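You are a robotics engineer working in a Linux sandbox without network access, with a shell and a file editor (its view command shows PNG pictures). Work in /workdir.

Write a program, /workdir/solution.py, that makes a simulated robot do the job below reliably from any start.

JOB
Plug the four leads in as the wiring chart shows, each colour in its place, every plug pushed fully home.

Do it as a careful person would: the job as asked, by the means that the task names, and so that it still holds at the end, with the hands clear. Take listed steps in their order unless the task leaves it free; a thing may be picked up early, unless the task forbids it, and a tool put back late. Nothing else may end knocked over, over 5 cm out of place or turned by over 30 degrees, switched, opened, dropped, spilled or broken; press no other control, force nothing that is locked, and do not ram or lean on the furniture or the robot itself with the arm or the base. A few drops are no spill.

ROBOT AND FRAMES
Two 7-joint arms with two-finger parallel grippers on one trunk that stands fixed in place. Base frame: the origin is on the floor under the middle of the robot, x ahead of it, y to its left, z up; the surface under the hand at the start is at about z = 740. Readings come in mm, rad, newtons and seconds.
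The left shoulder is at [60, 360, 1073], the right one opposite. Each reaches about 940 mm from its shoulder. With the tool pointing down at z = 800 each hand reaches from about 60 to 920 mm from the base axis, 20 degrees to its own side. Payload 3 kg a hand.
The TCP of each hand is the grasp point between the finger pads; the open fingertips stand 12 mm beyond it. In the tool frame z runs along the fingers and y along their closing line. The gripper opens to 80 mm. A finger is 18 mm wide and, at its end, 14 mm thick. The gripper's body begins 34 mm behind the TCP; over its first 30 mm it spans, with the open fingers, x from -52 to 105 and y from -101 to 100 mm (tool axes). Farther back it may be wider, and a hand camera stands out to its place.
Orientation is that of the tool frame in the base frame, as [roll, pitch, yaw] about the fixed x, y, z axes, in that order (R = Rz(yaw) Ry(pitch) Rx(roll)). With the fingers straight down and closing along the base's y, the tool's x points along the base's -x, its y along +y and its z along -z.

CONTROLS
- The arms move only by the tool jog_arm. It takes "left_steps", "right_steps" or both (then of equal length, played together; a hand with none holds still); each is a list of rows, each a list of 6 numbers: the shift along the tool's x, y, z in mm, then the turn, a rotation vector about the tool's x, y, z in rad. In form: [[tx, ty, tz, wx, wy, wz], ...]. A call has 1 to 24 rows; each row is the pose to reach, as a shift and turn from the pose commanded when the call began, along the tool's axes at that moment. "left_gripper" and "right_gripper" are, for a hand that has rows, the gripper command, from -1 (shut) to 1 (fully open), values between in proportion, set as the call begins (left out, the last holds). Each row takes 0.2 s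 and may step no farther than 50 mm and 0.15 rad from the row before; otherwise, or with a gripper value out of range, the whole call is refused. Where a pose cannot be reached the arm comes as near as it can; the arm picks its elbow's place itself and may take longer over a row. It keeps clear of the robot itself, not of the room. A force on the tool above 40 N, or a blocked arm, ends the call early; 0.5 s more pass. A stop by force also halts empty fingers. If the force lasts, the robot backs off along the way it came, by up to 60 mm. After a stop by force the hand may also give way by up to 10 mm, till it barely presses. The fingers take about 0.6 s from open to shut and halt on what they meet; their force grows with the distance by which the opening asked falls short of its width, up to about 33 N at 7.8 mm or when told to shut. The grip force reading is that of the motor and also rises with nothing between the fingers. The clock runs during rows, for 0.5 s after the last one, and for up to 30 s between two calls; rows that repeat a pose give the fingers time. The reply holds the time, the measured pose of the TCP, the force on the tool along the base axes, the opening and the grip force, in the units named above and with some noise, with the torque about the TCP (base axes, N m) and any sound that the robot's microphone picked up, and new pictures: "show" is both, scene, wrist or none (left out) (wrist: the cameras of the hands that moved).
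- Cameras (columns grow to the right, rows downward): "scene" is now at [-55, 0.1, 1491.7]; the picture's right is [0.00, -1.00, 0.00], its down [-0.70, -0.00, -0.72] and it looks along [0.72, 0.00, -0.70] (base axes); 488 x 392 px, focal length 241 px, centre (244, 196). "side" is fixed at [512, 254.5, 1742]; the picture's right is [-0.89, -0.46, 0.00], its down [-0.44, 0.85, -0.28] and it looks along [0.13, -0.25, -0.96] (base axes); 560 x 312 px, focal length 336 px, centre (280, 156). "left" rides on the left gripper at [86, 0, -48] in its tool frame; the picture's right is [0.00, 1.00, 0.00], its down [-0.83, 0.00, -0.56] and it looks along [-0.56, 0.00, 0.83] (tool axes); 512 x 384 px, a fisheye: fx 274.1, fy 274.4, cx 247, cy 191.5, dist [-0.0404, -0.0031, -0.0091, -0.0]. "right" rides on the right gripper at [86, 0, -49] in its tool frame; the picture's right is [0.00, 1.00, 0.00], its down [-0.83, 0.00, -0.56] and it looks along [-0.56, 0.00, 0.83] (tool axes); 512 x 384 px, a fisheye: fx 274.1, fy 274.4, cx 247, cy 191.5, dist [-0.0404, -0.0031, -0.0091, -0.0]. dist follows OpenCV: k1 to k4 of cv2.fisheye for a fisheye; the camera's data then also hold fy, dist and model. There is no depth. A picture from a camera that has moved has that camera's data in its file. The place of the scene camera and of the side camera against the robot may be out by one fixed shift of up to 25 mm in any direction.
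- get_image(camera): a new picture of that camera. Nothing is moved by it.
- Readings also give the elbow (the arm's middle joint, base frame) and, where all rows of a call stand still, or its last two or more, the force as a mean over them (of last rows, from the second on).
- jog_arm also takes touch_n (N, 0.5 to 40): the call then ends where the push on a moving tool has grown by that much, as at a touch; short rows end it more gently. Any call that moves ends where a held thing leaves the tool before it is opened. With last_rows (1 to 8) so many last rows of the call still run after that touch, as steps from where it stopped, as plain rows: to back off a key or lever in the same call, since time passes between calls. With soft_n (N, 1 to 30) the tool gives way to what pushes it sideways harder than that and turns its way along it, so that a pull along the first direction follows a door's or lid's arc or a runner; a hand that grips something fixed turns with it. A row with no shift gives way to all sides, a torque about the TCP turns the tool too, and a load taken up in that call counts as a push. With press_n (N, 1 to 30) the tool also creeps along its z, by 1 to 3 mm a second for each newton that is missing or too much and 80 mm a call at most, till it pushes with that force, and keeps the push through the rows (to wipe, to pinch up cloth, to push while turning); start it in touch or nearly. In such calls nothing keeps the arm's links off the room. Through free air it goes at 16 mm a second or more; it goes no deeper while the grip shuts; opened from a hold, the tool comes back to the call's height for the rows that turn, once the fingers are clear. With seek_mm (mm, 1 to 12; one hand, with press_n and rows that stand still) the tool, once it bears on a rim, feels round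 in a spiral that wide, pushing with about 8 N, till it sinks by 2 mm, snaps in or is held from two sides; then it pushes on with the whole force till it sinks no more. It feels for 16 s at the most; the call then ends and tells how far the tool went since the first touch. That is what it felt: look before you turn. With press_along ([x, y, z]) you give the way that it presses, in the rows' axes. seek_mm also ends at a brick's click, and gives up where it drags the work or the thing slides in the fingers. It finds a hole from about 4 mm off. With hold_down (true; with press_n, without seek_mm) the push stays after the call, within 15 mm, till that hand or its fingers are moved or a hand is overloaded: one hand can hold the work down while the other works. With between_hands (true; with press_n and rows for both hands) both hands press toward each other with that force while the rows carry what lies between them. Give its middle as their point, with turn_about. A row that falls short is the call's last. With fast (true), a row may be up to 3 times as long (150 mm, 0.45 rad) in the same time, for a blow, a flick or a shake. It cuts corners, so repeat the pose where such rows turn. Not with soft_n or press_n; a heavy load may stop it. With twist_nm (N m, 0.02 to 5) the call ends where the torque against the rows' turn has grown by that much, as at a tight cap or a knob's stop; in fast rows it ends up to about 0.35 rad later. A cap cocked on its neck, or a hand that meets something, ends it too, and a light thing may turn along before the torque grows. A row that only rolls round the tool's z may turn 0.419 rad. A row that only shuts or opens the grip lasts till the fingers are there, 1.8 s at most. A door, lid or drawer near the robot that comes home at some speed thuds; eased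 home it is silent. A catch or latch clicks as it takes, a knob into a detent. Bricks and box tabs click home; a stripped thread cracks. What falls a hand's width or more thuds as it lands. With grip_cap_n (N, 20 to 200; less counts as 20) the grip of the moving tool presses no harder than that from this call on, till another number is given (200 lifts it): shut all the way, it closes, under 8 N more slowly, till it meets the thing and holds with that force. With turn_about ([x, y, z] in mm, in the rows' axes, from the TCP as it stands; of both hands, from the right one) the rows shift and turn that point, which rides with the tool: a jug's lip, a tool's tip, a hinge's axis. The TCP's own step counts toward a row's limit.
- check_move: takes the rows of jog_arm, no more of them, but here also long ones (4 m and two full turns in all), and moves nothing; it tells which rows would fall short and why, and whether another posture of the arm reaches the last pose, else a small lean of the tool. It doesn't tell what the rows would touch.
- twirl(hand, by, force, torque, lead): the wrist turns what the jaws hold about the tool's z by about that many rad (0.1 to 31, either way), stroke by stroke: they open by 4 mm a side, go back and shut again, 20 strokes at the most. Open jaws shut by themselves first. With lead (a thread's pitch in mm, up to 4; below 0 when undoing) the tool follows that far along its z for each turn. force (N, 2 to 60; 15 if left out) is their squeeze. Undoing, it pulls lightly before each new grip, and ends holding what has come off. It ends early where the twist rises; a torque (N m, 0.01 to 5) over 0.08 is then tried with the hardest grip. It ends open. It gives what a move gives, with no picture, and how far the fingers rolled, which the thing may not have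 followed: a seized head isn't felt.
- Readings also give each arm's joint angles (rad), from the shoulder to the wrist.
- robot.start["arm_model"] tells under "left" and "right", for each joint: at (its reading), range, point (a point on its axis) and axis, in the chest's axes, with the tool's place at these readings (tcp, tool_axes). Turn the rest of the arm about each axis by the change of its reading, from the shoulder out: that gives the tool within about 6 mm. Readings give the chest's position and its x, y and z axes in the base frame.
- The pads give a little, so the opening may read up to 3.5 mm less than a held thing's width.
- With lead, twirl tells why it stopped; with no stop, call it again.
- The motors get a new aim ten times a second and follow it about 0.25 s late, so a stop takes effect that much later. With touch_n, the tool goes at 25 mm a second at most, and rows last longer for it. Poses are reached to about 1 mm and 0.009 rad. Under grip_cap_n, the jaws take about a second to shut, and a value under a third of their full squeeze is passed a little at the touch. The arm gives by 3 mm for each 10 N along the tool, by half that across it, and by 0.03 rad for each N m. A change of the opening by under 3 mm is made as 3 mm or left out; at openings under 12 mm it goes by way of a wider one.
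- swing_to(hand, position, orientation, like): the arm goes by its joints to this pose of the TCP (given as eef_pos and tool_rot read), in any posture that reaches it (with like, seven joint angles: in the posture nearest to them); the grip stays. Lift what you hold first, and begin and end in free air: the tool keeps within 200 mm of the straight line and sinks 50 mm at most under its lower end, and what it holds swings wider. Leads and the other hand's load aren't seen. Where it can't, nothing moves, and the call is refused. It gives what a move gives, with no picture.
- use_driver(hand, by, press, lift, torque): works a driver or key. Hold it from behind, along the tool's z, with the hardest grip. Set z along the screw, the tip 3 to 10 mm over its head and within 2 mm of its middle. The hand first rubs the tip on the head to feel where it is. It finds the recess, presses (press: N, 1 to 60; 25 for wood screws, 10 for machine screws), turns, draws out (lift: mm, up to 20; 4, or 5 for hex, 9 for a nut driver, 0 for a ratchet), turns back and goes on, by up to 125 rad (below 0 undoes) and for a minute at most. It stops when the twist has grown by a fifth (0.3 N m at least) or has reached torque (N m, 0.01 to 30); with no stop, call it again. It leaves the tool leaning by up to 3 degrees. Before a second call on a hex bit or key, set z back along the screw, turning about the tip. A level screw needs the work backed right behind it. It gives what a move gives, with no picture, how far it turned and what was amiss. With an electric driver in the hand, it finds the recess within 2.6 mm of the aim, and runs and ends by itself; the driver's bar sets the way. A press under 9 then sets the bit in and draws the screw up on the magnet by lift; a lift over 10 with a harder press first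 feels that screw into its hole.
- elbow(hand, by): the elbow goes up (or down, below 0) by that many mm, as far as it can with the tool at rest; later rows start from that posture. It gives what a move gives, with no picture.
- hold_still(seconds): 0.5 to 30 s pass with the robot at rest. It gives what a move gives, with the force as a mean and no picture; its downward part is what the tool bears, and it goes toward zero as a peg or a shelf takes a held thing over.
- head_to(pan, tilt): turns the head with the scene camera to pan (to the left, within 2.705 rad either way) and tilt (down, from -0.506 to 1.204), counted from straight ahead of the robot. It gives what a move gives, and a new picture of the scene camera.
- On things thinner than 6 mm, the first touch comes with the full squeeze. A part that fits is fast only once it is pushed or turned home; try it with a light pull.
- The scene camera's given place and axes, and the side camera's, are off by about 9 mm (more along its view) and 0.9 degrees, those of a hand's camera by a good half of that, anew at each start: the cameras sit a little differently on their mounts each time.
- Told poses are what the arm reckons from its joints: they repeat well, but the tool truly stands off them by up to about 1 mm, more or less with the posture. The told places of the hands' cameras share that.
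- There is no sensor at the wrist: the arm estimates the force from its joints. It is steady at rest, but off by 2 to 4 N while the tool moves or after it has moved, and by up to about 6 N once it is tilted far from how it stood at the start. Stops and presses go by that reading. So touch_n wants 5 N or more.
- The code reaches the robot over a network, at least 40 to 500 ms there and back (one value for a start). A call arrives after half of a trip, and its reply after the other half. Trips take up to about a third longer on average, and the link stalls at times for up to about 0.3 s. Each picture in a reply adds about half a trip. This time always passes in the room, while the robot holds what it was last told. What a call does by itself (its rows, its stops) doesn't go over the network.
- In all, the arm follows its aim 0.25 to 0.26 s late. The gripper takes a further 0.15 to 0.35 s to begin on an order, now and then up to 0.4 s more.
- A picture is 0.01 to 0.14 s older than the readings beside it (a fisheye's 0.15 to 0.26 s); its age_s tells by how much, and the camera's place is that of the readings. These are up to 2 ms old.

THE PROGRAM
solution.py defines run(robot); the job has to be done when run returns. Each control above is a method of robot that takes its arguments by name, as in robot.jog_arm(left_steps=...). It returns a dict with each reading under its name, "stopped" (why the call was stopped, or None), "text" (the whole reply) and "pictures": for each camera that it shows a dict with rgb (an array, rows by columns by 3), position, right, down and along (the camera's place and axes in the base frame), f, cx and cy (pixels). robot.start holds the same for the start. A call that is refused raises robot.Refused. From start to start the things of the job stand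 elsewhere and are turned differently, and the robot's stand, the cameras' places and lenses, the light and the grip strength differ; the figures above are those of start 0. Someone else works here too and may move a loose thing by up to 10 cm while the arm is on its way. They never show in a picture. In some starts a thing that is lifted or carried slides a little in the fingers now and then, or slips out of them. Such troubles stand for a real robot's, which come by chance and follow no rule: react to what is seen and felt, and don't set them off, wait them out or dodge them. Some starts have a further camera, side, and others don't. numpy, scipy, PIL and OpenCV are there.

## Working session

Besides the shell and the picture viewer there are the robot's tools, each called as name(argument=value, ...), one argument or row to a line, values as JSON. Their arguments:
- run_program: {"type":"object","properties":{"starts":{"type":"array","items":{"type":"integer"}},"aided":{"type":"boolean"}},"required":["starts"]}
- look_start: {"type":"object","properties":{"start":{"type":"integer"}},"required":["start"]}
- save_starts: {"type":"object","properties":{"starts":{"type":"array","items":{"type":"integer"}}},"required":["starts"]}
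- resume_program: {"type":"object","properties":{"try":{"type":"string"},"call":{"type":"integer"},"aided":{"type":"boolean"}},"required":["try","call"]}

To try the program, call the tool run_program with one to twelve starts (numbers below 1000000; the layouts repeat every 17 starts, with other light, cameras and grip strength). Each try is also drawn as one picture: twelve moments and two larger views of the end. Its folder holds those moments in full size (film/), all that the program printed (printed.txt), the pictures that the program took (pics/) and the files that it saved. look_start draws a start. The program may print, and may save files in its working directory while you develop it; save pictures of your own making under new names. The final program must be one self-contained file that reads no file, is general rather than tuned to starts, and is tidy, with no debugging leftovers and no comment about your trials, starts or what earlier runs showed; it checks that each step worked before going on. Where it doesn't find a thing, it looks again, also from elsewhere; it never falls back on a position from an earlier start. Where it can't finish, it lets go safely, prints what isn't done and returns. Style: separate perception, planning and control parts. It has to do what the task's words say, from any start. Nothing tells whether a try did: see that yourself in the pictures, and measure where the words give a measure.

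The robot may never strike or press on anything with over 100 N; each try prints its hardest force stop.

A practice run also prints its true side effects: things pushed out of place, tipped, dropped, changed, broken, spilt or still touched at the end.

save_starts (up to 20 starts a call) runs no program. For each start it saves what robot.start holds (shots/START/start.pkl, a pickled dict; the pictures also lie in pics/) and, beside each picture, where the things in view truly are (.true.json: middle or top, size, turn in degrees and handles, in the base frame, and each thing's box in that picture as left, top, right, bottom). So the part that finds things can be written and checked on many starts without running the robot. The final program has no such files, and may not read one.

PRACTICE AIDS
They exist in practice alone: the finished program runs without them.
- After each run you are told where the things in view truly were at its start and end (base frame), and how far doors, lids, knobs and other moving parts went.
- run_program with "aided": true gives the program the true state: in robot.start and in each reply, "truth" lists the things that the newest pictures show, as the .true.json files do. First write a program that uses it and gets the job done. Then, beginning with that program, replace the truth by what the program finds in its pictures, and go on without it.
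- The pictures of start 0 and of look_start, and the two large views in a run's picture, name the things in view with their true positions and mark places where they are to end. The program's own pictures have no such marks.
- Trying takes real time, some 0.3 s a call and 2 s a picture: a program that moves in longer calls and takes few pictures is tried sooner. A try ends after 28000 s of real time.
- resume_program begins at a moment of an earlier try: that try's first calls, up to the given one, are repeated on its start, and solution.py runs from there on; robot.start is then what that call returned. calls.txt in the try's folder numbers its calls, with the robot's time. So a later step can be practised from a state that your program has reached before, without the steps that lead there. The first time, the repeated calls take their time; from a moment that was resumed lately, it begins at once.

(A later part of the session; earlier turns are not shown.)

```bash
cd /workdir && cat parts/p5_rig.py parts/p6_job.py; cat dev13.py; cat dev.py dl.py tb.py
```

```text
# ======================================================================================
# Control
# ======================================================================================

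class Setback(Exception):
    """A step did not work out; the job goes on from a fresh look."""


class Rig:
    """Moves the robot, takes pictures and keeps the latest readings."""

    def __init__(self, robot):
        self.robot = robot
        self.reading = robot.start
        self.models = {hand: ArmModel(robot.start, hand) for hand in HANDS}
        self.aims = {hand: self.pose(hand) for hand in HANDS}       # the poses last commanded
        self.cameras = {hand: Camera(robot.start["pictures"][hand], self.pose(hand)) for hand in HANDS}

    def pose(self, hand):
        return Pose(np.array(self.reading[f"{hand}_eef_pos"]),
                    Rotation.from_euler("xyz", self.reading[f"{hand}_tool_rot"]).as_matrix())

    def posture(self, hand):
        return np.array(self.reading[f"{hand}_joint angles"])

    def width(self, hand):
        return self.reading[f"{hand}_width"]

    def force(self, hand):
        return np.array(self.reading[f"{hand}_contact_force"])

    def _call(self, control, **arguments):
        try:
            self.reading = getattr(self.robot, control)(**arguments)
        except self.robot.Refused as refusal:
            raise Setback(f"{control} was refused: {refusal}") from refusal
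        return self.reading

    def wait(self, seconds):
        self._call("hold_still", seconds=seconds)

    def look(self, hand):
        picture = self.robot.get_image(camera=hand)["pictures"][hand]
        return View(picture, self.cameras[hand], self.pose(hand), self.width(hand))

    def rows(self, hand, rows, opening=None, **options):
        options[f"{hand}_steps"] = np.asarray(rows, float).tolist()
        if opening is not None:
            options[f"{hand}_gripper"] = float(opening / 40.0 - 1.0)
        return self._call("jog_arm", **options)

    def grip(self, hand, opening):
        self.rows(hand, np.zeros((1, 6)), opening)

    def jog(self, hand, goal, step=20.0, **options):
        """A short straight move in steps of at most so many mm."""
        here = self.aims[hand]
        count = here.steps_to(goal, step, 0.12)
        whole = np.r_[here.to_tool(goal.position), rotation_vector(here.axes.T @ goal.axes)]
        if count > 24:
            count = max(24, here.steps_to(goal, 48.0, 0.14))
        reply = self.rows(hand, np.outer(np.arange(1, count + 1) / count, whole), **options)
        self.aims[hand] = self.pose(hand) if reply["stopped"] else goal
        if "touch_n" not in options:
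            self._confirm(hand, goal)
        return reply

    def swing(self, hand, goal, posture):
        """A move by the joints."""
        angles = Rotation.from_matrix(goal.axes).as_euler("xyz")
        self._call("swing_to", hand=hand, position=goal.position.tolist(),
                   orientation=angles.tolist(), like=posture.tolist())
        self.aims[hand] = self.pose(hand) if self.reading["stopped"] else goal
        self._confirm(hand, goal)

    def _confirm(self, hand, goal):
        if self.reading["stopped"]:
            raise Setback(self.reading["stopped"])
        if self.pose(hand).steps_to(goal, 8.0, 0.06) > 1:
            raise Setback(f"the {hand} hand fell short of its goal")

    def follow(self, route, until=None, check=lambda: None):
        """Goes along the route, up to the given pose of it, in moves that hardly leave it."""
        last = len(route.poses) - 1 if until is None else route.index(until)
        at = route.nearest(self.pose(route.hand), last)
        while at < last:
            at = self.models[route.hand].stride(route, at, last)
            self.swing(route.hand, route.poses[at], route.postures[at])
            check()

    def travel(self, route, blocks):
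        """Goes through free air to the beginning of the route."""
        model = self.models[route.hand]
        way = model.transit(self.posture(route.hand), route.postures[0], blocks)
        if way is None:
            raise Setback(f"there is no free way for the {route.hand} arm")
        for posture in way[:-1]:
            self.swing(route.hand, model.pose_at(posture), posture)
        self.swing(route.hand, route.poses[0], route.postures[0])



UNSURVEYED = [Block(np.array([950.0, 0.0, TABLE_Z]), (250.0, 600.0, 120.0)),
              Block(np.array([1080.0, 0.0, TABLE_Z]), (170.0, 600.0, 290.0))]
# Views of the left hand, mirrored for the right: target x, y, distance, yaw, slant, camera ahead.
SURVEY = ((620, 300, 380, 0.0, 0.2, False), (740, 290, 320, 0.3, 0.5, False), (700, 200, 300, 0.0, 0.0, True),
          (720, 80, 300, -0.8, 0.7, False), (620, 50, 380, 0.0, 0.2, False))


class Job:
    def __init__(self, robot):
        self.rig = Rig(robot)
        self.bench = Bench()
        self.planner = Planner(self.bench, self.rig.models)
        self.parked = set()

    def blocks(self):
        return self.bench.blocks() if self.bench.devices else UNSURVEYED

    def go(self, hand, poses):
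        """Takes the hand to the first of these poses that it can reach."""
        for pose in poses:
            routes = self.rig.models[hand].routes([pose], self.blocks())
            routes.sort(key=lambda route: route.cost + 0.5 * np.linalg.norm(route.postures[0] - self.rig.posture(hand)))
            if routes and hand_room([pose], self.blocks(), 80.0) > 10.0:
                self.parked.discard(hand)
                return self.rig.travel(routes[0], self.blocks())
        raise Setback(f"the {hand} hand cannot reach its place")

    def park(self, hand):
        if hand not in self.parked:
            side = 1 if hand == "left" else -1
            self.go(hand, [Pose(np.array([330.0, side * 520.0, TABLE_Z + 340.0]), tool_axes(0.0, 0.0))])
            self.parked.add(hand)

    def make_way_for(self, hand):
        self.park(HANDS[hand == "left"])
        self.parked.discard(hand)

    def survey(self):
        views, marks = [], []
        for hand, side in (("right", -1), ("left", 1)):
            self.make_way_for(hand)
            for x, y, distance, yaw, slant, ahead in SURVEY:
                target = np.array([x, side * y, DECK_Z])
                self.go(hand, [viewing_pose(target, distance, side * yaw, slant, ahead)])
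                view = self.rig.look(hand)
                if view.camera.cast is None:
                    view.camera.cast = table_cast(view, target - 60.0 * level(0.0))
                views.append(view)
                marks += find_marks(view, np.array([770.0, target[1], 0.0]), 640.0, np.radians(np.arange(-42, 43, 7)))
        groups = group_marks(marks)
        calibrate(groups)
        devices, spare = assemble_devices(groups)
        strobes = sorted([d for d in devices if d.kind == "STROBE"], key=lambda d: -d.origin[1])
        for device in devices:
            device.name = device.kind
        for i, device in enumerate(strobes):
            device.name = f"STROBE {i + 1}"
        self.bench.devices = {device.name: device for device in devices}
        self.bench.wiring = {"YELLOW": (("PEDAL", "OUT"), ("CONTROL", "PEDAL")), "RED": (("CONTROL", "OUT"), ("STROBE 1", "IN")),
                             "BLUE": (("STROBE 1", "LINK"), ("STROBE 2", "IN")), "GREEN": (("STROBE 2", "LINK"), ("STROBE 3", "IN"))}
        for view in sorted(views, key=lambda view: -view.axes[2, 2]):
            note_leads(self.bench, view, COLOURS)
        print(len(devices), spare, {c: len(p) for c, p in self.bench.loose.items()})

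    def look_at_table(self, hand):
        view = self.rig.look(hand)
        note_leads(self.bench, view, [colour for colour in self.bench.wiring if self.bench.open_ends(colour)])
        return view

    def aim(self, plan):
        """Brings the hand over the plug, as it lies now, and gives the plan that fits that."""
        rig, bench, hand = self.rig, self.bench, plan.hand
        self.make_way_for(hand)
        rig.travel(plan.route, bench.blocks())
        rig.grip(hand, 60.0)
        self.look_at_table(hand)
        rig.grip(hand, OPENING)
        near = [plug for plug in bench.loose[plan.colour] if flat_distance(plug.middle, plan.plug.middle) < 25.0 and plug is not plan.plug]
        if not near:
            raise Setback(f"the {plan.colour} plug is not where it was")
        plan = replace(plan, plug=near[0], poses=plan.poses | picking_poses(near[0], plan.grip))
        plan = self.planner.routed(plan, hand, rig.posture(hand))
        if plan is None:
            raise Setback("the plug lies otherwise than was thought")
        return plan

    def pick(self, plan):
        rig, hand = self.rig, plan.hand
        rig.jog(hand, plan.poses["above"])
        rig.jog(hand, plan.poses["grip"].shifted(8.0 * UP))
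        rig.jog(hand, plan.poses["grip"].shifted(-5.0 * UP), step=2.0, touch_n=6.0)
        rig.look(hand)
        rig.grip(hand, 0.0)
        rig.look(hand)
        if not 11.0 < rig.width(hand) < 15.0:
            raise Setback(f"the fingers missed the {plan.colour} plug")
        rig.jog(hand, plan.poses["above"])

    def insert(self, plan):
        rig, hand = self.rig, plan.hand
        hold = plan.grip.hold()
        place, yaw = self.bench.place(plan.socket), yaw_of(plan.poses["seat"].axes[:, 2])
        rig.jog(hand, standing_pose(hold, place + 6.0 * UP, yaw))
        rig.look(hand)
        rig.jog(hand, standing_pose(hold, place - 12.0 * UP, yaw), step=2.0, touch_n=12.0)
        if hold.in_base(rig.pose(hand)).point(PIN_END)[2] > DECK_Z - 6.0:
            rig.look(hand)
            rig.rows(hand, np.zeros((1, 6)), press_n=12.0, seek_mm=7.0, press_along=hold.axis.tolist())
        rig.jog(hand, rig.pose(hand).shifted((standing_pose(hold, place, 0).position[2] - PIN_DEPTH - 9.0 - rig.pose(hand).position[2]) * UP), step=2.0, touch_n=28.0)
        rig.look(hand)
        rig.grip(hand, OPENING)
        here = rig.pose(hand)
        rig.jog(hand, here.shifted(-70.0 * here.axes[:, 2]))
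        rig.look(hand)
        self.bench.plugged.add(plan.socket)

    def lay(self, plan):
        rig, hand = self.rig, plan.hand
        rig.jog(hand, plan.poses["rest"].shifted(8.0 * UP))
        rig.jog(hand, plan.poses["rest"].shifted(-5.0 * UP), step=2.0, touch_n=6.0)
        rig.grip(hand, OPENING)
        rig.jog(hand, plan.poses["over"])

    def step(self, colour):
        rig = self.rig
        plan = self.planner.next_step(colour)
        if plan is None:
            raise Setback(f"no {colour} plug can be taken")
        plan = self.aim(plan)
        print(rig.robot.n, colour, plan.socket, plan.hand, "cost %.1f" % plan.route.cost, "spot", plan.spot, plan.socket and self.bench.place(plan.socket))
        self.pick(plan)
        self.bench.loose[colour], self.bench.cords[colour] = [], np.zeros((0, 3))
        for name in ("lifted", "carried", "lowered", "ready", "hover", "over"):
            if name in plan.poses:
                rig.follow(plan.route, plan.poses[name])
                if name == "carried":
                    rig.wait(1.5)
                if name in ("carried", "ready", "hover"):
                    rig.look(plan.hand)
        if plan.socket:
            self.insert(plan)
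        else:
            self.lay(plan)
        if self.bench.open_ends(colour):
            target = plan.spot + 40.0 * level(0.0) if plan.socket else plan.poses["rest"].position - 50.0 * level(0.0)
            self.go(plan.hand, [viewing_pose(target, 330.0, 0.0, 0.2)])
            self.look_at_table(plan.hand)
            print("  other end", [(p.middle.round(), round(np.degrees(yaw_of(p.axis)))) for p in self.bench.loose[colour]])
import sys,time
sys.path.insert(0,'/workdir')
from ex import *
class Dev(Job):
    def __init__(s,robot):
        s.L=Logged(robot); super().__init__(s.L)
    def plugs(s,c):
        return [t for t in s.L.truth if t['name']==c.lower()+' plug']
    def true_hold(s,plan):
        rig,h=s.rig,plan.hand; here=rig.aims[h]
        rig.jog(h,Pose(here.position,tool_axes(yaw_of(here.axes[:,2]),np.radians(62)))); rig.look(h)
        t=min(s.plugs(plan.colour),key=lambda t:np.linalg.norm(t['centre']-here.position))
        th=np.radians(62-t['tilt']); ax=np.array([np.sin(th),0,np.cos(th)]); c=rig.pose(h).to_tool(t['centre']); 
        rig.jog(h,here); m=c-11*ax
        print('   hold',s.L.npic-1,m.round(1),'theta',62-t['tilt'],'w',rig.width(h)); m[1]=0
        if np.linalg.norm(m)>25: raise Setback('dropped')
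        return Plug(m,ax)
    def insert(s,plan,hold):
        rig,hand=s.rig,plan.hand
        place,yaw=s.bench.place(plan.socket),yaw_of(plan.poses['seat'].axes[:,2])
        rig.jog(hand,standing_pose(hold,place+25*UP,yaw)); rig.look(hand)
        rig.jog(hand,standing_pose(hold,place+6*UP,yaw)); rig.look(hand)
        tip=lambda:hold.in_base(rig.pose(hand)).point(PIN_END)[2]-DECK_Z
        rig.jog(hand,standing_pose(hold,place-12*UP,yaw),step=2.0,touch_n=12.0); print('   first',tip().round(1),rig.force(hand))
        if tip()>-6:
            rig.look(hand)
            r=rig.rows(hand,np.zeros((1,6)),press_n=12.0,seek_mm=7.0,press_along=hold.axis.tolist()); print('   seek',tip().round(1),r['stopped'])
            rig.aims[hand]=rig.pose(hand)
        for k in range(3):
            r=rig.jog(hand,rig.aims[hand].shifted(-(tip()+PIN_DEPTH+9)*UP),step=2.0,touch_n=28.0)
            print('   push',tip().round(1),rig.force(hand),'snap' in r['text'])
            if 'snap' in r['text']: break
            rig.look(hand)
            rows=np.zeros((24,6)); rows[:,4]=0.12*np.sin(np.arange(1,25)/24*2*np.pi)
            r=rig.rows(hand,rows,press_n=27.0,press_along=hold.axis.tolist(),turn_about=hold.point(PIN_END+tip()/2).tolist()); rig.aims[hand]=rig.pose(hand)
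            print('   wiggle',tip().round(1),rig.force(hand),'snap' in r['text'],r['stopped'])
            if 'snap' in r['text']: break
        rig.look(hand); rig.grip(hand,OPENING); here=rig.pose(hand); rig.aims[hand]=here
        rig.jog(hand,here.shifted(-70*here.axes[:,2])); rig.look(hand)
        print('   end',[(t['centre'],t['tilt']) for t in s.plugs(plan.colour)])
        s.bench.plugged.add(plan.socket)
    def step(s,colour):
        rig=s.rig; t0=time.time()
        plan=s.planner.next_step(colour)
        if plan is None: raise Setback(f"no {colour} plug can be taken")
        print(s.L.n,colour,plan.socket,plan.hand,'cost %.1f'%plan.route.cost,'yaw %.2f'%yaw_of(list(plan.poses.values())[-1].axes[:,2]),plan.grip if not plan.socket else '','t %.1f'%(time.time()-t0))
        s.hand=plan.hand; plan=s.aim(plan); s.pick(plan)
        s.bench.loose[colour],s.bench.cords[colour]=[],np.zeros((0,3))
        for name in ("lifted","raised","carried","landed","ready","over"):
            if name in plan.poses:
                rig.follow(plan.route,plan.poses[name])
                if name=="carried": rig.wait(1.5)
                if name in("lifted","ready"): rig.look(plan.hand)
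        if plan.socket: s.insert(plan,s.true_hold(plan))
        else: s.lay(plan)
        if s.bench.open_ends(colour):
            target=plan.spot+40.0*level(0.0) if plan.socket else plan.poses["rest"].position-50.0*level(0.0)
            s.go(plan.hand,[viewing_pose(target,330.0,0.0,0.2)]); s.look_at_table(plan.hand)
            ref=s.bench.place(plan.socket) if plan.socket else np.zeros(3)
            print("   other",s.L.npic-1,[((p.middle-ref)[:2].round(),round(np.degrees(yaw_of(p.axis)))) for p in s.bench.loose[colour]],'true',[((true_plug(t).middle-ref).round(),t['yaw']+90,t['tilt']) for t in s.plugs(colour) if t['centre'][2]<780])
def run(robot):
    j=Dev(robot); j.survey()
    for c in ('GREEN','BLUE','YELLOW','RED'):
        for k in range(4):
            if not j.bench.open_ends(c): break
            try: j.step(c)
            except Setback as e:
                print('SETBACK',j.L.n,e)
                if 'can be taken' in str(e): break
                try:
                    j.rig.grip(j.hand,OPENING); j.rig.aims[j.hand]=j.rig.pose(j.hand); j.rig.jog(j.hand,j.rig.pose(j.hand).shifted(80*UP)); j.look_at_table(j.hand)
                except Setback as e: print(e)
    for h in HANDS: j.park(h)
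    j.L.get_image(camera='scene')
"""dev helpers: logging wrapper around the robot"""
import pickle,numpy as np,time
np.set_printoptions(precision=2,suppress=True,linewidth=170)
class Logged:
    def __init__(s,robot,verbose=True):
        s.r=robot; s.start=robot.start; s.Refused=robot.Refused; s.last=robot.start; s.n=0; s.truth=robot.start.get('truth'); s.f=open('log.txt','w'); s.npic=0
        pickle.dump({k:({c:{a:b for a,b in p.items() if a!='rgb'} for c,p in v.items()} if k=='pictures' else v) for k,v in robot.start.items()},open('start.pkl','wb'))
    def __getattr__(s,name):
        def f(**k):
            s.n+=1
            try: r=getattr(s.r,name)(**k)
            except s.Refused as e:
                print(s.n,name,'REFUSED',e,file=s.f,flush=True); raise
            if r.get('truth') is not None: s.truth=r['truth']
            if 'left_eef_pos' in r:
                s.last=r
                h=k.get('hand') or ('left' if 'left_steps' in k else 'right' if 'right_steps' in k else None)
                ex=[l[:500] for l in r['text'].split('\n') if not l.startswith(('left_','right_','chest','head ','time','left joints','right joints','stops so far','truth'))]
                o={a:b for a,b in k.items() if a in('touch_n','press_n','seek_mm','left_gripper','right_gripper','soft_n')}
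                if h: print(s.n,name,h[0],f"t={r['time']} p={r[h+'_eef_pos']} F={r[h+'_contact_force']} w={r[h+'_width']} q={np.array(r[h+'_joint angles'])}",
                    ('dq=%.2f'%np.abs(np.array(k['like'])-r[h+'_joint angles']).max()) if 'like' in k else '',o or '',ex or '',file=s.f,flush=True)
                else: print(s.n,name,r['time'],ex or '',file=s.f,flush=True)
            for c,p in (r.get('pictures') or {}).items():
                pickle.dump({'pic':p,'cam':c,'call':s.n,'truth':r.get('truth'),'state':{a:b for a,b in s.last.items() if a not in('pictures','text','truth','arm_model')}},open(f'd{s.npic}.pkl','wb'))
                print(s.n,name,c,f'd{s.npic}',file=s.f,flush=True); s.npic+=1
            return r
        return f
import pickle,glob,sys,os,time
from sol import *
from mont import mont
np.set_printoptions(precision=2,suppress=True,linewidth=170)
def ld(f): return pickle.load(open(f,'rb'))
def gam(im,g): return (255*(im/255.)**g).astype(np.uint8)
def tool(d):
    h=d['cam']; s=d['state']
    return Pose(np.array(s[h+'_eef_pos']),Rotation.from_euler('xyz',s[h+'_tool_rot']).as_matrix())
def camera(d): return Camera(d['pic'],tool(d))
def view(d,cam=None): return View(d['pic'],cam or camera(d),tool(d),d['state'][d['cam']+'_width'])
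def cameras(ds): return {h:camera(next(d for d in ds if d['cam']==h)) for h in HANDS}
S8=[0,2,4,5,9,11,13,16,120,122,128,130]
def survey(s): return [ld(f'/workdir/runs/008_start{s}/d{n}.pkl') for n in range(12)]
def true_devices(ds):
    o={}
    for d in ds:
        for t in d['truth'] or []:
            if t['name'] in('foot switch','strobe controller') or t['name'].endswith(' strobe'):
                yaw=np.radians(t['yaw']+90); o[t['name']]=(at_height(np.array(t['centre'])-42.5*level(yaw),784),yaw)
    return o
from dl import *
NAMES={'foot switch':'PEDAL','strobe controller':'CONTROL'}
NM={'foot switch':'PEDAL','strobe controller':'CONTROL','first strobe':'STROBE 1','second strobe':'STROBE 2','third strobe':'STROBE 3'}
WIR={"YELLOW": (("PEDAL", "OUT"), ("CONTROL", "PEDAL")), "RED": (("CONTROL", "OUT"), ("STROBE 1", "IN")),"BLUE": (("STROBE 1", "LINK"), ("STROBE 2", "IN")), "GREEN": (("STROBE 2", "LINK"), ("STROBE 3", "IN"))}
def true_plug(t):
    y=np.radians(t['yaw']+90); tl=np.radians(t['tilt']); ax=level(y)*np.sin(tl)-UP*np.cos(tl)
    return Plug(np.array(t['centre'])-11*ax,ax)
class R: pass
def job_for(s):
    ds=survey(s); r=R(); r.start=ld(f'runs/008_start{s}/start.pkl'); r.start['pictures']={h:ds[0]['pic'] for h in HANDS}; j=Job(r); b=j.bench
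    for n,(p,y) in true_devices(ds).items(): b.devices[NM[n]]=Device(NAMES.get(n,'STROBE'),p,y,NM[n])
    b.wiring=WIR
    cams=cameras(ds)
    for h in HANDS: cams[h].mount=ld('mounts.pkl')[s][h]
    for n in (0,2,3,4,1,6,8,9,10,7):
        v=view(ds[n],cams[ds[n]['cam']])
        if v.camera.cast is None: v.camera.cast=table_cast(v,np.array([560,v.position[1]*.7,0]))
        note_leads(b,v,COLOURS)
    return j
```

View /workdir/start0/pics/000_scene.png

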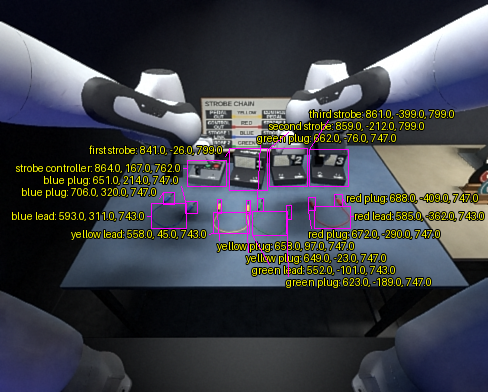

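```bash
cd /workdir && cat ex.py lg.py tt.py shs.py mock.py mont.py; cat runs/014_start0/printed.txt | head -60
```

```text
"""truth-based experiment helpers"""
import sys
sys.path.insert(0,'/workdir')
from sol import *
from dev import Logged
from tb import NM,NAMES,WIR,true_plug
class Ex(Job):
    def __init__(s,robot):
        s.L=Logged(robot); super().__init__(s.L); s.bench.wiring=WIR
        s.park('right'); s.park('left'); s.truth()
        from dl import S8,survey,true_devices
        t0=next(t for t in robot.start['truth'] if t['name'] in NM)
        for k in S8:
            T=true_devices(survey(k))
            if flat_distance(T[t0['name']][0],np.array(t0['centre'])-42.5*level(np.radians(t0['yaw']+90)))<3:
                for n,(p,y) in T.items(): s.bench.devices[NM[n]]=Device(NAMES.get(n,'STROBE'),p,y,NM[n])
                break
    def truth(s):
        T=s.L.r.get_image(camera='scene')['truth']; b=s.bench; b.loose={c:[] for c in WIR}
        for t in T:
            if t['name'] in NM:
                y=np.radians(t['yaw']+90); b.devices[NM[t['name']]]=Device(NAMES.get(t['name'],'STROBE'),at_height(np.array(t['centre'])-42.5*level(y),784),y,NM[t['name']])
            if t['name'].endswith(' plug') and t['centre'][2]<760: b.loose[t['name'].split()[0].upper()].append(true_plug(t))
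        return T
    def rep(s,tag,c,h,cams=('scene',)):
        T=[]
        for cam in cams:
            T=s.L.get_image(camera=cam)['truth']
            if sum(t['name']==c.lower()+' plug' for t in T)==2: break
        P=[true_plug(t) for t in T if t['name']==c.lower()+' plug']; tcp=s.rig.pose(h).position
        P.sort(key=lambda p:np.linalg.norm(p.middle-tcp))
        print(tag,'t',s.L.last['time'],'tcp',tcp.round(),*[f"| {(p.middle-tcp).round()} yaw {np.degrees(yaw_of(p.axis)):.0f} tilt {np.degrees(np.arccos(-p.axis[2])):.0f}" for p in P])
    def why(s,P,h):
        K=list(P); B=s.bench.blocks()
        print('room',{k:round(r) for a,k in zip(K,K[1:]) if (r:=hand_room(subdivided([P[a],P[k]],25,.2),B,OPENING))<3})
        for i in range(2,len(K)+1):
            if not s.rig.models[h].routes([P[k] for k in K[:i]],B,1): print('fails at',K[i-1],P[K[i-1]].position,bool(s.rig.models[h].routes([P[K[i-1]]],B))); break
import sys,re
d,a=sys.argv[1],int(sys.argv[2]); b=int(sys.argv[3]) if len(sys.argv)>3 else 9999
for l in open(f'runs/{d}/log.txt'):
    m=re.match(r'\d+',l)
    if m and a<=int(m[0])<=b:
        if '-q' not in sys.argv: l=re.sub(r' q=\[.*?\]','',l)
        print(l.rstrip().replace('jog_arm','jog').replace('get_image','img')[:230])
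from dl import *
d,c=sys.argv[1],sys.argv[2]; a=int(sys.argv[3]); b=int(sys.argv[4]) if len(sys.argv)>4 else 999
for n in range(a,b+1):
    try: p=ld(f'runs/{d}/d{n}.pkl')
    except: break
    print(f"d{n} c{p['call']}",np.round(p['state'][p['cam']+'_eef_pos']),[([int(v) for v in t['centre']],int(wrap(np.radians(t['yaw']+90))*57.3),t['tilt']) for t in p['truth'] or [] if t['name']==c+' plug'],[[[int(v) for v in k] for k in t['corners']] for t in p['truth'] or [] if t['name']==c+' lead'] if '-c' in sys.argv else '')
from dl import *
ims=[];L=[]
box=eval(os.environ.get('BOX','(70,260,80,330)'))
for a in sys.argv[1:]:
    d,ns=a.split(':')
    N=len(glob.glob(f'runs/{d}/d*.pkl'))
    for n in map(int,ns.split(',')):
        n%=N; p=ld(f'runs/{d}/d{n}.pkl'); im=p['pic']['rgb']
        if p['cam']=='scene': im=cv2.resize(gam(im,.6)[box[0]:box[1],box[2]:box[3]],(512,384),interpolation=cv2.INTER_CUBIC)
        else: im=gam(im,.7)[::-1,::-1]
        ims.append(im); L.append(f"{d[4:]} d{n} c{p['call']}")
mont(ims,'v/a.png',int(os.environ.get('C',4)),float(os.environ.get('Z',.75)),L)
"""kinematic stand-in for the robot: catches plain errors before a real run"""
from dl import *
class Mock:
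    class Refused(Exception): pass
    def __init__(s,k):
        s.start=ld(f'/workdir/runs/008_start{k}/start.pkl'); s.r=dict(s.start); s.r['stopped']=None; s.r['text']=''; s.ds=survey(k)
        s.T=list({(t['name'],tuple(t['centre'])):t for d in s.ds for t in d['truth']}.values())
    def get_image(s,camera): return {'pictures':{camera:s.ds[0]['pic']},'truth':s.T}
    def swing_to(s,hand,position,orientation,like):
        s.r[hand+'_eef_pos']=position; s.r[hand+'_tool_rot']=orientation; s.r[hand+'_joint angles']=like; return dict(s.r)
    def hold_still(s,seconds): return dict(s.r)
    def jog_arm(s,**k):
        for h in HANDS:
            if h+'_steps' in k:
                row=np.array(k[h+'_steps'][-1]); R=Rotation.from_euler('xyz',s.r[h+'_tool_rot']).as_matrix()
                s.r[h+'_eef_pos']=list(s.r[h+'_eef_pos']+R@row[:3]); s.r[h+'_tool_rot']=list(Rotation.from_matrix(R@rotation(row[3:])).as_euler('xyz'))
                if h+'_gripper' in k: s.r[h+'_width']=max(13,40*(k[h+'_gripper']+1))
        return dict(s.r)
if __name__=='__main__':
    import runpy; os.makedirs('/tmp/mock',exist_ok=True); os.chdir('/tmp/mock')
    for k in sys.argv[1:]: runpy.run_path('/workdir/solution.py')['run'](Mock(int(k)))
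import sys,pickle,cv2,numpy as np
def mont(ims,out,cols=2,scale=1.5,labels=None):
    o=[]
    for i,im in enumerate(ims):
        im=cv2.resize(np.ascontiguousarray(im),None,fx=scale,fy=scale,interpolation=cv2.INTER_CUBIC)
        if labels: cv2.putText(im,str(labels[i]),(4,16),0,.55,(255,255,0),1,cv2.LINE_AA)
        o.append(im)
    h=max(i.shape[0] for i in o); w=max(i.shape[1] for i in o)
    o=[np.pad(i,((0,h-i.shape[0]),(0,w-i.shape[1]),(0,0))) for i in o]
    while len(o)%cols: o.append(o[0]*0)
    cv2.imwrite(out,np.vstack([np.hstack(o[i:i+cols]) for i in range(0,len(o),cols)])[...,::-1])
if __name__=='__main__':
    d=sys.argv[1]; cols=int(sys.argv[2]); sc=float(sys.argv[3]); names=sys.argv[4:]
    ims=[pickle.load(open(f'{d}/{n}.pkl','rb'))['pic']['rgb'][::-1,::-1] for n in names]
    mont(ims,'/workdir/v/a.png',cols,sc,names)
5 [] {'YELLOW': 2, 'RED': 2, 'BLUE': 2, 'GREEN': 1}
30 GREEN ('STROBE 2', 'LINK') right cost 0.9 yaw 0.30  t 0.4
SETBACK 37 the plug lies otherwise than was thought
40 GREEN ('STROBE 2', 'LINK') right cost 0.9 yaw 0.30  t 0.3
   hold 17 [-1.6 -0.1  9.4] theta 49 w 12.8
   first -10.6 [0.5 3.2 4.2]
   push -27.3 [-3.5  1.4 27.5] False
   wiggle -32.0 [-2.6  1.2 26.8] True None
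SETBACK 78 the right hand fell short of its goal
SETBACK 81 no GREEN plug can be taken
81 BLUE ('STROBE 1', 'LINK') left cost 1.7 yaw -0.30  t 0.4
SETBACK 89 the BLUE plug is not where it was
92 BLUE ('STROBE 1', 'LINK') left cost 1.7 yaw -0.30  t 0.5
SETBACK 96 the BLUE plug is not where it was
99 BLUE ('STROBE 1', 'LINK') left cost 1.7 yaw -0.30  t 0.3
SETBACK 103 the BLUE plug is not where it was
106 BLUE ('STROBE 1', 'LINK') left cost 1.7 yaw -0.30  t 0.4
SETBACK 110 the BLUE plug is not where it was
113 YELLOW ('PEDAL', 'OUT') left cost 0.8 yaw -0.30  t 0.3
   hold 36 [-2.1  1.7  6.7] theta 46 w 13.0
   first -0.8 [ 0.9  1.6 -1.3]
   seek -19.0 stopped in row 1 (left hand): it sank and bears again, or is held from two sides; the commanded pose is now the measured one
   push -24.8 [-2.6 -0.3 -3.2] False
   wiggle -33.4 [-6.3 -0.6 26.8] True None
SETBACK 153 the left hand fell short of its goal
SETBACK 156 no YELLOW plug can be taken
156 RED ('CONTROL', 'OUT') right cost 1.6 yaw 0.30  t 0.4
   hold 48 [-1.9 -0.6  9.2] theta 56 w 13.2
   first -1.8 [-0.5  0.5  1. ]
   seek -19.5 stopped in row 1 (right hand): it sank and bears again, or is held from two sides; the commanded pose is now the measured one
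   push -30.5 [-5.7 -5.1 16. ] True
SETBACK 199 the right hand fell short of its goal
SETBACK 202 no RED plug can be taken
Traceback (most recent call last):
  File "solution.py", line 73, in run
    for h in HANDS: j.park(h)
                    ~~~~~~^^^
  File "/workdir/sol.py", line 1124, in park
    self.go(hand, [Pose(np.array([330.0, side * 520.0, TABLE_Z + 340.0]), tool_axes(0.0, 0.0))])
    ~~~~~~~^^^^^^^^^^^^^^^^^^^^^^^^^^^^^^^^^^^^^^^^^^^^^^^^^^^^^^^^^^^^^^^^^^^^^^^^^^^^^^^^^^^^^
  File "/workdir/sol.py", line 1118, in go
    return self.rig.travel(routes[0], self.blocks())
           ~~~~~~~~~~~~~~~^^^^^^^^^^^^^^^^^^^^^^^^^^
  File "/workdir/sol.py", line 1087, in travel
    raise Setback(f"there is no free way for the {route.hand} arm")
sol.Setback: there is no free way for the right arm
```

```bash
cd /workdir && python3 lg.py 014_start0 30 81; cat runs/014_start5/printed.txt | head -40; cat runs/014_start9/printed.txt | head -40
```

```text
30 img left d9
31 swing_to l t=60.0 p=[509.1, 315.7, 989.3] F=[-0.1, 1.7, -1.4] w=80.0 dq=0.07
32 swing_to l t=62.6 p=[329.8, 519.9, 1079.5] F=[0.2, 0.7, -1.6] w=80.0 dq=0.13
33 swing_to r t=64.8 p=[521.0, -355.9, 913.4] F=[0.7, 1.0, 1.4] w=80.0 dq=0.01
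34 swing_to r t=67.1 p=[589.3, -177.6, 848.5] F=[-0.6, 0.8, 0.7] w=80.0 dq=0.05
35 jog r t=68.2 p=[589.3, -177.7, 848.6] F=[-0.6, 0.9, 0.7] w=60.0  {'right_gripper': 0.5}
36 img right d10
37 jog r t=69.7 p=[589.3, -177.7, 848.6] F=[-0.7, 0.9, 0.7] w=30.0  {'right_gripper': -0.25}
38 jog r t=70.7 p=[589.3, -177.7, 848.6] F=[-0.6, 0.9, 0.7] w=30.0  {'right_gripper': -0.25}
39 jog r t=72.0 p=[589.7, -177.8, 928.2] F=[0.9, 0.3, 1.0] w=30.0
40 img right d11
41 swing_to r t=74.4 p=[591.5, -179.2, 848.5] F=[1.1, 0.8, 0.5] w=30.0 dq=0.09
42 jog r t=75.6 p=[591.5, -179.2, 848.5] F=[1.1, 0.9, 0.6] w=60.0  {'right_gripper': 0.5}
43 img right d12
44 jog r t=77.1 p=[591.4, -179.2, 848.4] F=[1.0, 0.9, 0.5] w=30.0  {'right_gripper': -0.25}
45 jog r t=78.3 p=[607.3, -183.4, 796.2] F=[-0.7, 1.2, 1.5] w=30.0
46 jog r t=79.3 p=[607.8, -184.1, 764.0] F=[-0.1, 0.4, 1.8] w=30.0
47 jog r t=81.4 p=[606.9, -184.5, 755.0] F=[0.3, 2.0, 0.9] w=30.0  {'touch_n': 6.0} ["stopped in row 7 (right hand): the force on the tool changed by as much as was asked; the commanded pose now lies on the row's line, as far alon
48 img right d13
49 jog r t=82.5 p=[607.0, -184.5, 755.0] F=[0.4, 2.3, 1.0] w=13.0  {'right_gripper': -1.0}
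50 img right d14
51 jog r t=83.8 p=[608.4, -184.3, 796.1] F=[0.0, 1.5, 0.6] w=13.0
52 swing_to r t=84.8 p=[607.2, -184.6, 860.9] F=[1.3, 1.8, -0.4] w=13.0 dq=0.07
53 img right d15
54 swing_to r t=86.5 p=[585.3, -177.2, 1023.4] F=[-0.4, 1.6, 0.5] w=13.0 dq=0.04
55 swing_to r t=87.6 p=[574.2, -173.6, 1105.1] F=[1.6, 0.7, 0.5] w=13.0 dq=0.02
56 swing_to r t=89.6 p=[531.3, -176.4, 1099.6] F=[0.5, 0.4, 1.8] w=13.0 dq=0.02
57 swing_to r t=91.2 p=[505.3, -179.3, 1073.0] F=[-0.5, -0.2, 0.6] w=13.0 dq=0.03
58 swing_to r t=92.7 p=[487.9, -180.8, 1054.8] F=[-0.1, -0.3, 1.8] w=13.0 dq=0.02
59 hold_still 94.8
60 swing_to r t=95.8 p=[487.6, -181.0, 1004.7] F=[-1.0, -1.0, 3.0] w=13.0 dq=0.02
61 swing_to r t=97.0 p=[587.6, -215.9, 951.3] F=[-0.9, -0.9, 1.8] w=13.0 dq=0.03
62 swing_to r t=98.5 p=[720.9, -263.7, 880.0] F=[-0.6, 1.0, 1.5] w=13.0 dq=0.05
63 swing_to r t=99.5 p=[754.0, -275.9, 862.1] F=[-0.1, 1.1, 2.9] w=13.0 dq=0.05
64 img right d16
65 jog r t=100.8 p=[754.0, -276.3, 861.8] F=[-1.6, 0.7, 1.2] w=12.8
66 img right d17
67 jog r t=102.2 p=[753.7, -276.2, 861.7] F=[-0.2, 0.9, 1.8] w=12.8
68 jog r t=103.6 p=[811.5, -257.3, 863.2] F=[-0.8, 0.1, 1.3] w=13.0
69 img right d18
70 jog r t=104.5 p=[811.7, -257.6, 843.8] F=[-1.6, 0.2, 1.3] w=12.8
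71 img right d19
72 jog r t=107.0 p=[811.6, -257.0, 827.4] F=[0.5, 3.2, 4.2] w=12.8  {'touch_n': 12.0}
73 jog r t=110.5 p=[811.8, -257.0, 810.6] F=[-3.5, 1.4, 27.5] w=13.0  {'touch_n': 28.0}
74 img right d20
75 jog r t=116.0 p=[812.3, -256.4, 805.8] F=[-2.6, 1.2, 26.8] w=13.2  {'press_n': 27.0} ['heard: snap']
76 img right d21
77 jog r t=118.3 p=[812.2, -256.4, 805.9] F=[-0.1, 0.8, 0.8] w=30.4  {'right_gripper': -0.25}
78 jog r t=119.7 p=[761.2, -273.8, 837.9] F=[-0.1, -0.8, 1.2] w=30.4
79 jog r t=120.4 p=[761.3, -273.5, 837.6] F=[-0.2, -0.6, 1.1] w=30.4  {'right_gripper': -0.25}
80 jog r t=121.8 p=[761.8, -274.2, 918.6] F=[1.4, -0.2, 1.7] w=30.4
81 img right d22
5 [] {'YELLOW': 2, 'RED': 2, 'BLUE': 2, 'GREEN': 2}
30 GREEN ('STROBE 2', 'LINK') right cost 0.7 yaw 0.30  t 0.2
   hold 15 [-2.1  0.5  8.8] theta 46 w 13.0
   first -10.7 [0.  2.3 4.5]
   push -30.2 [-0.2 -0.8 25.7] True
SETBACK 70 the right hand fell short of its goal
SETBACK 73 no GREEN plug can be taken
73 BLUE ('STROBE 1', 'LINK') left cost 2.4 yaw -0.45  t 0.7
SETBACK 80 the BLUE plug is not where it was
SETBACK 83 no BLUE plug can be taken
83 YELLOW ('PEDAL', 'OUT') left cost 1.7 yaw -0.30  t 0.4
   hold 27 [-1.7  0.6  8.8] theta 46 w 13.0
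   first -10.8 [-0.4  0.1  0.8]
   push -30.4 [-0.6  0.7 20.1] True
SETBACK 120 the left hand fell short of its goal
SETBACK 123 no YELLOW plug can be taken
123 RED ('CONTROL', 'OUT') right cost 0.9 yaw 0.30  t 0.3
   hold 37 [-2.1 -0.1  8.7] theta 48 w 13.3
   first -10.4 [-1.4  1.8  4.7]
   push -29.9 [-4.8 -2.8 19.5] True
SETBACK 162 the right hand fell short of its goal
SETBACK 165 no RED plug can be taken
5 [] {'YELLOW': 2, 'RED': 2, 'BLUE': 2, 'GREEN': 2}
30 GREEN ('STROBE 2', 'LINK') right cost 0.8 yaw 0.30  t 0.3
   hold 15 [-1.  -0.8  9.3] theta 50 w 13.3
   first -10.6 [-1.  -0.8  0.1]
   push -29.9 [-1.4 -3.2 20.6] True
SETBACK 68 the right hand fell short of its goal
SETBACK 71 no GREEN plug can be taken
71 BLUE None left cost 1.1 yaw 0.00 Grip(lean=0.3, camera_ahead=True) t 5.2
   other 24 [(array([ 445., -179.]), -75)] true [(array([575.,   2., 747.]), -4.0, 90), (array([ 445., -177.,  747.]), -73.0, 90)]
106 BLUE ('STROBE 1', 'LINK') right cost 0.7 yaw 0.30  t 0.3
SETBACK 113 the BLUE plug is not where it was
116 BLUE ('STROBE 1', 'LINK') right cost 0.7 yaw 0.30  t 0.2
SETBACK 120 the BLUE plug is not where it was
123 BLUE ('STROBE 1', 'LINK') right cost 0.7 yaw 0.30  t 0.3
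SETBACK 127 the BLUE plug is not where it was
130 YELLOW ('PEDAL', 'OUT') left cost 1.6 yaw -0.30  t 0.3
   hold 36 [-1.4  0.2  8.7] theta 49 w 12.9
   first -1.1 [-1.3 -0.6 -0.1]
   seek -19.5 stopped in row 1 (left hand): it sank and bears again, or is held from two sides; the commanded pose is now the measured one
   push -30.7 [-5.9 -1.2 15.3] True
   end [([753.0, 464.0, 792.0], 1), ([658.0, 481.0, 747.0], 90)]
   other 42 [] true [(array([-104.,   25.,  -37.]), -34.0, 90)]
SETBACK 176 no YELLOW plug can be taken
176 RED ('CONTROL', 'OUT') left cost 2.0 yaw -0.30  t 0.5
SETBACK 181 the plug lies otherwise than was thought
184 RED ('CONTROL', 'OUT') left cost 1.3 yaw -0.30  t 0.4
SETBACK 206 swing_to was refused: it found no way there; nothing moved
SETBACK 209 no RED plug can be taken
```

```bash
cd /workdir && python3 shs.py 014_start0:12,13,14,15,16,17,18,19,20,21,22,23 && echo ok
```

```text
ok
```

View /workdir/v/a.png

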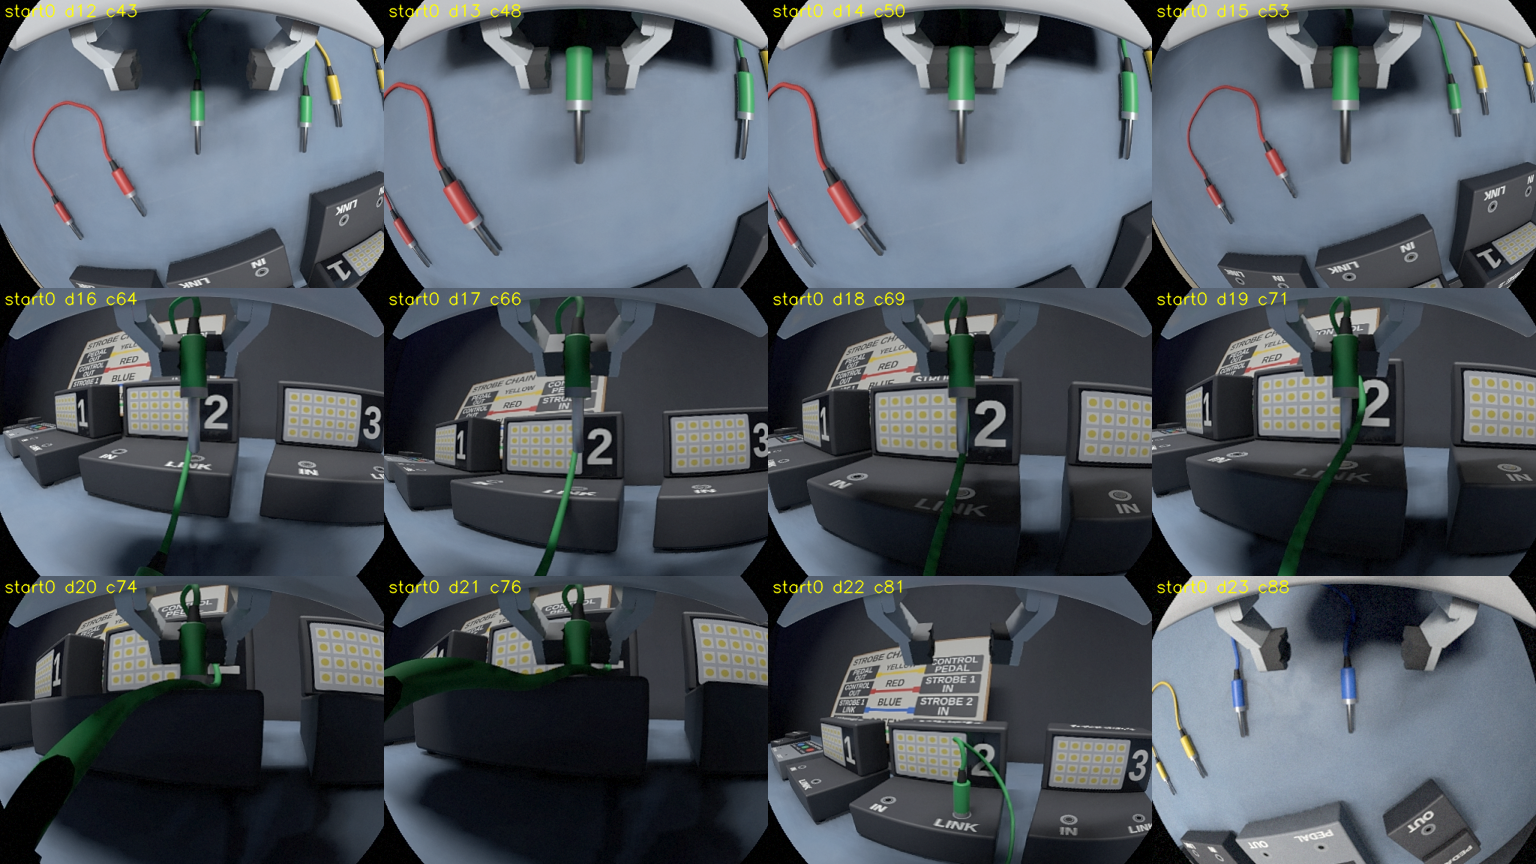

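```bash
cd /workdir && grep -h -o "stopped in row[^]]*" runs/01[45]*/log.txt | sed 's/row [0-9]*/row N/; s/(left hand)//; s/(right hand)//' | sort | uniq -c | sort -rn | head; grep -h -o "heard: [a-z ]*" runs/*/log.txt | sort | uniq -c; grep -h REFUSED runs/*/log.txt | cut -c1-200 | head
```

```text
     16 stopped in row N : the force on the tool changed by as much as was asked; the commanded pose now lies on the row's line, as far along as the tool got"
      3 stopped in row N : it sank and bears again, or is held from two sides; the commanded pose is now the measured one'
     13 heard: snap
      1 heard: thud
206 swing_to REFUSED it found no way there; nothing moved
```

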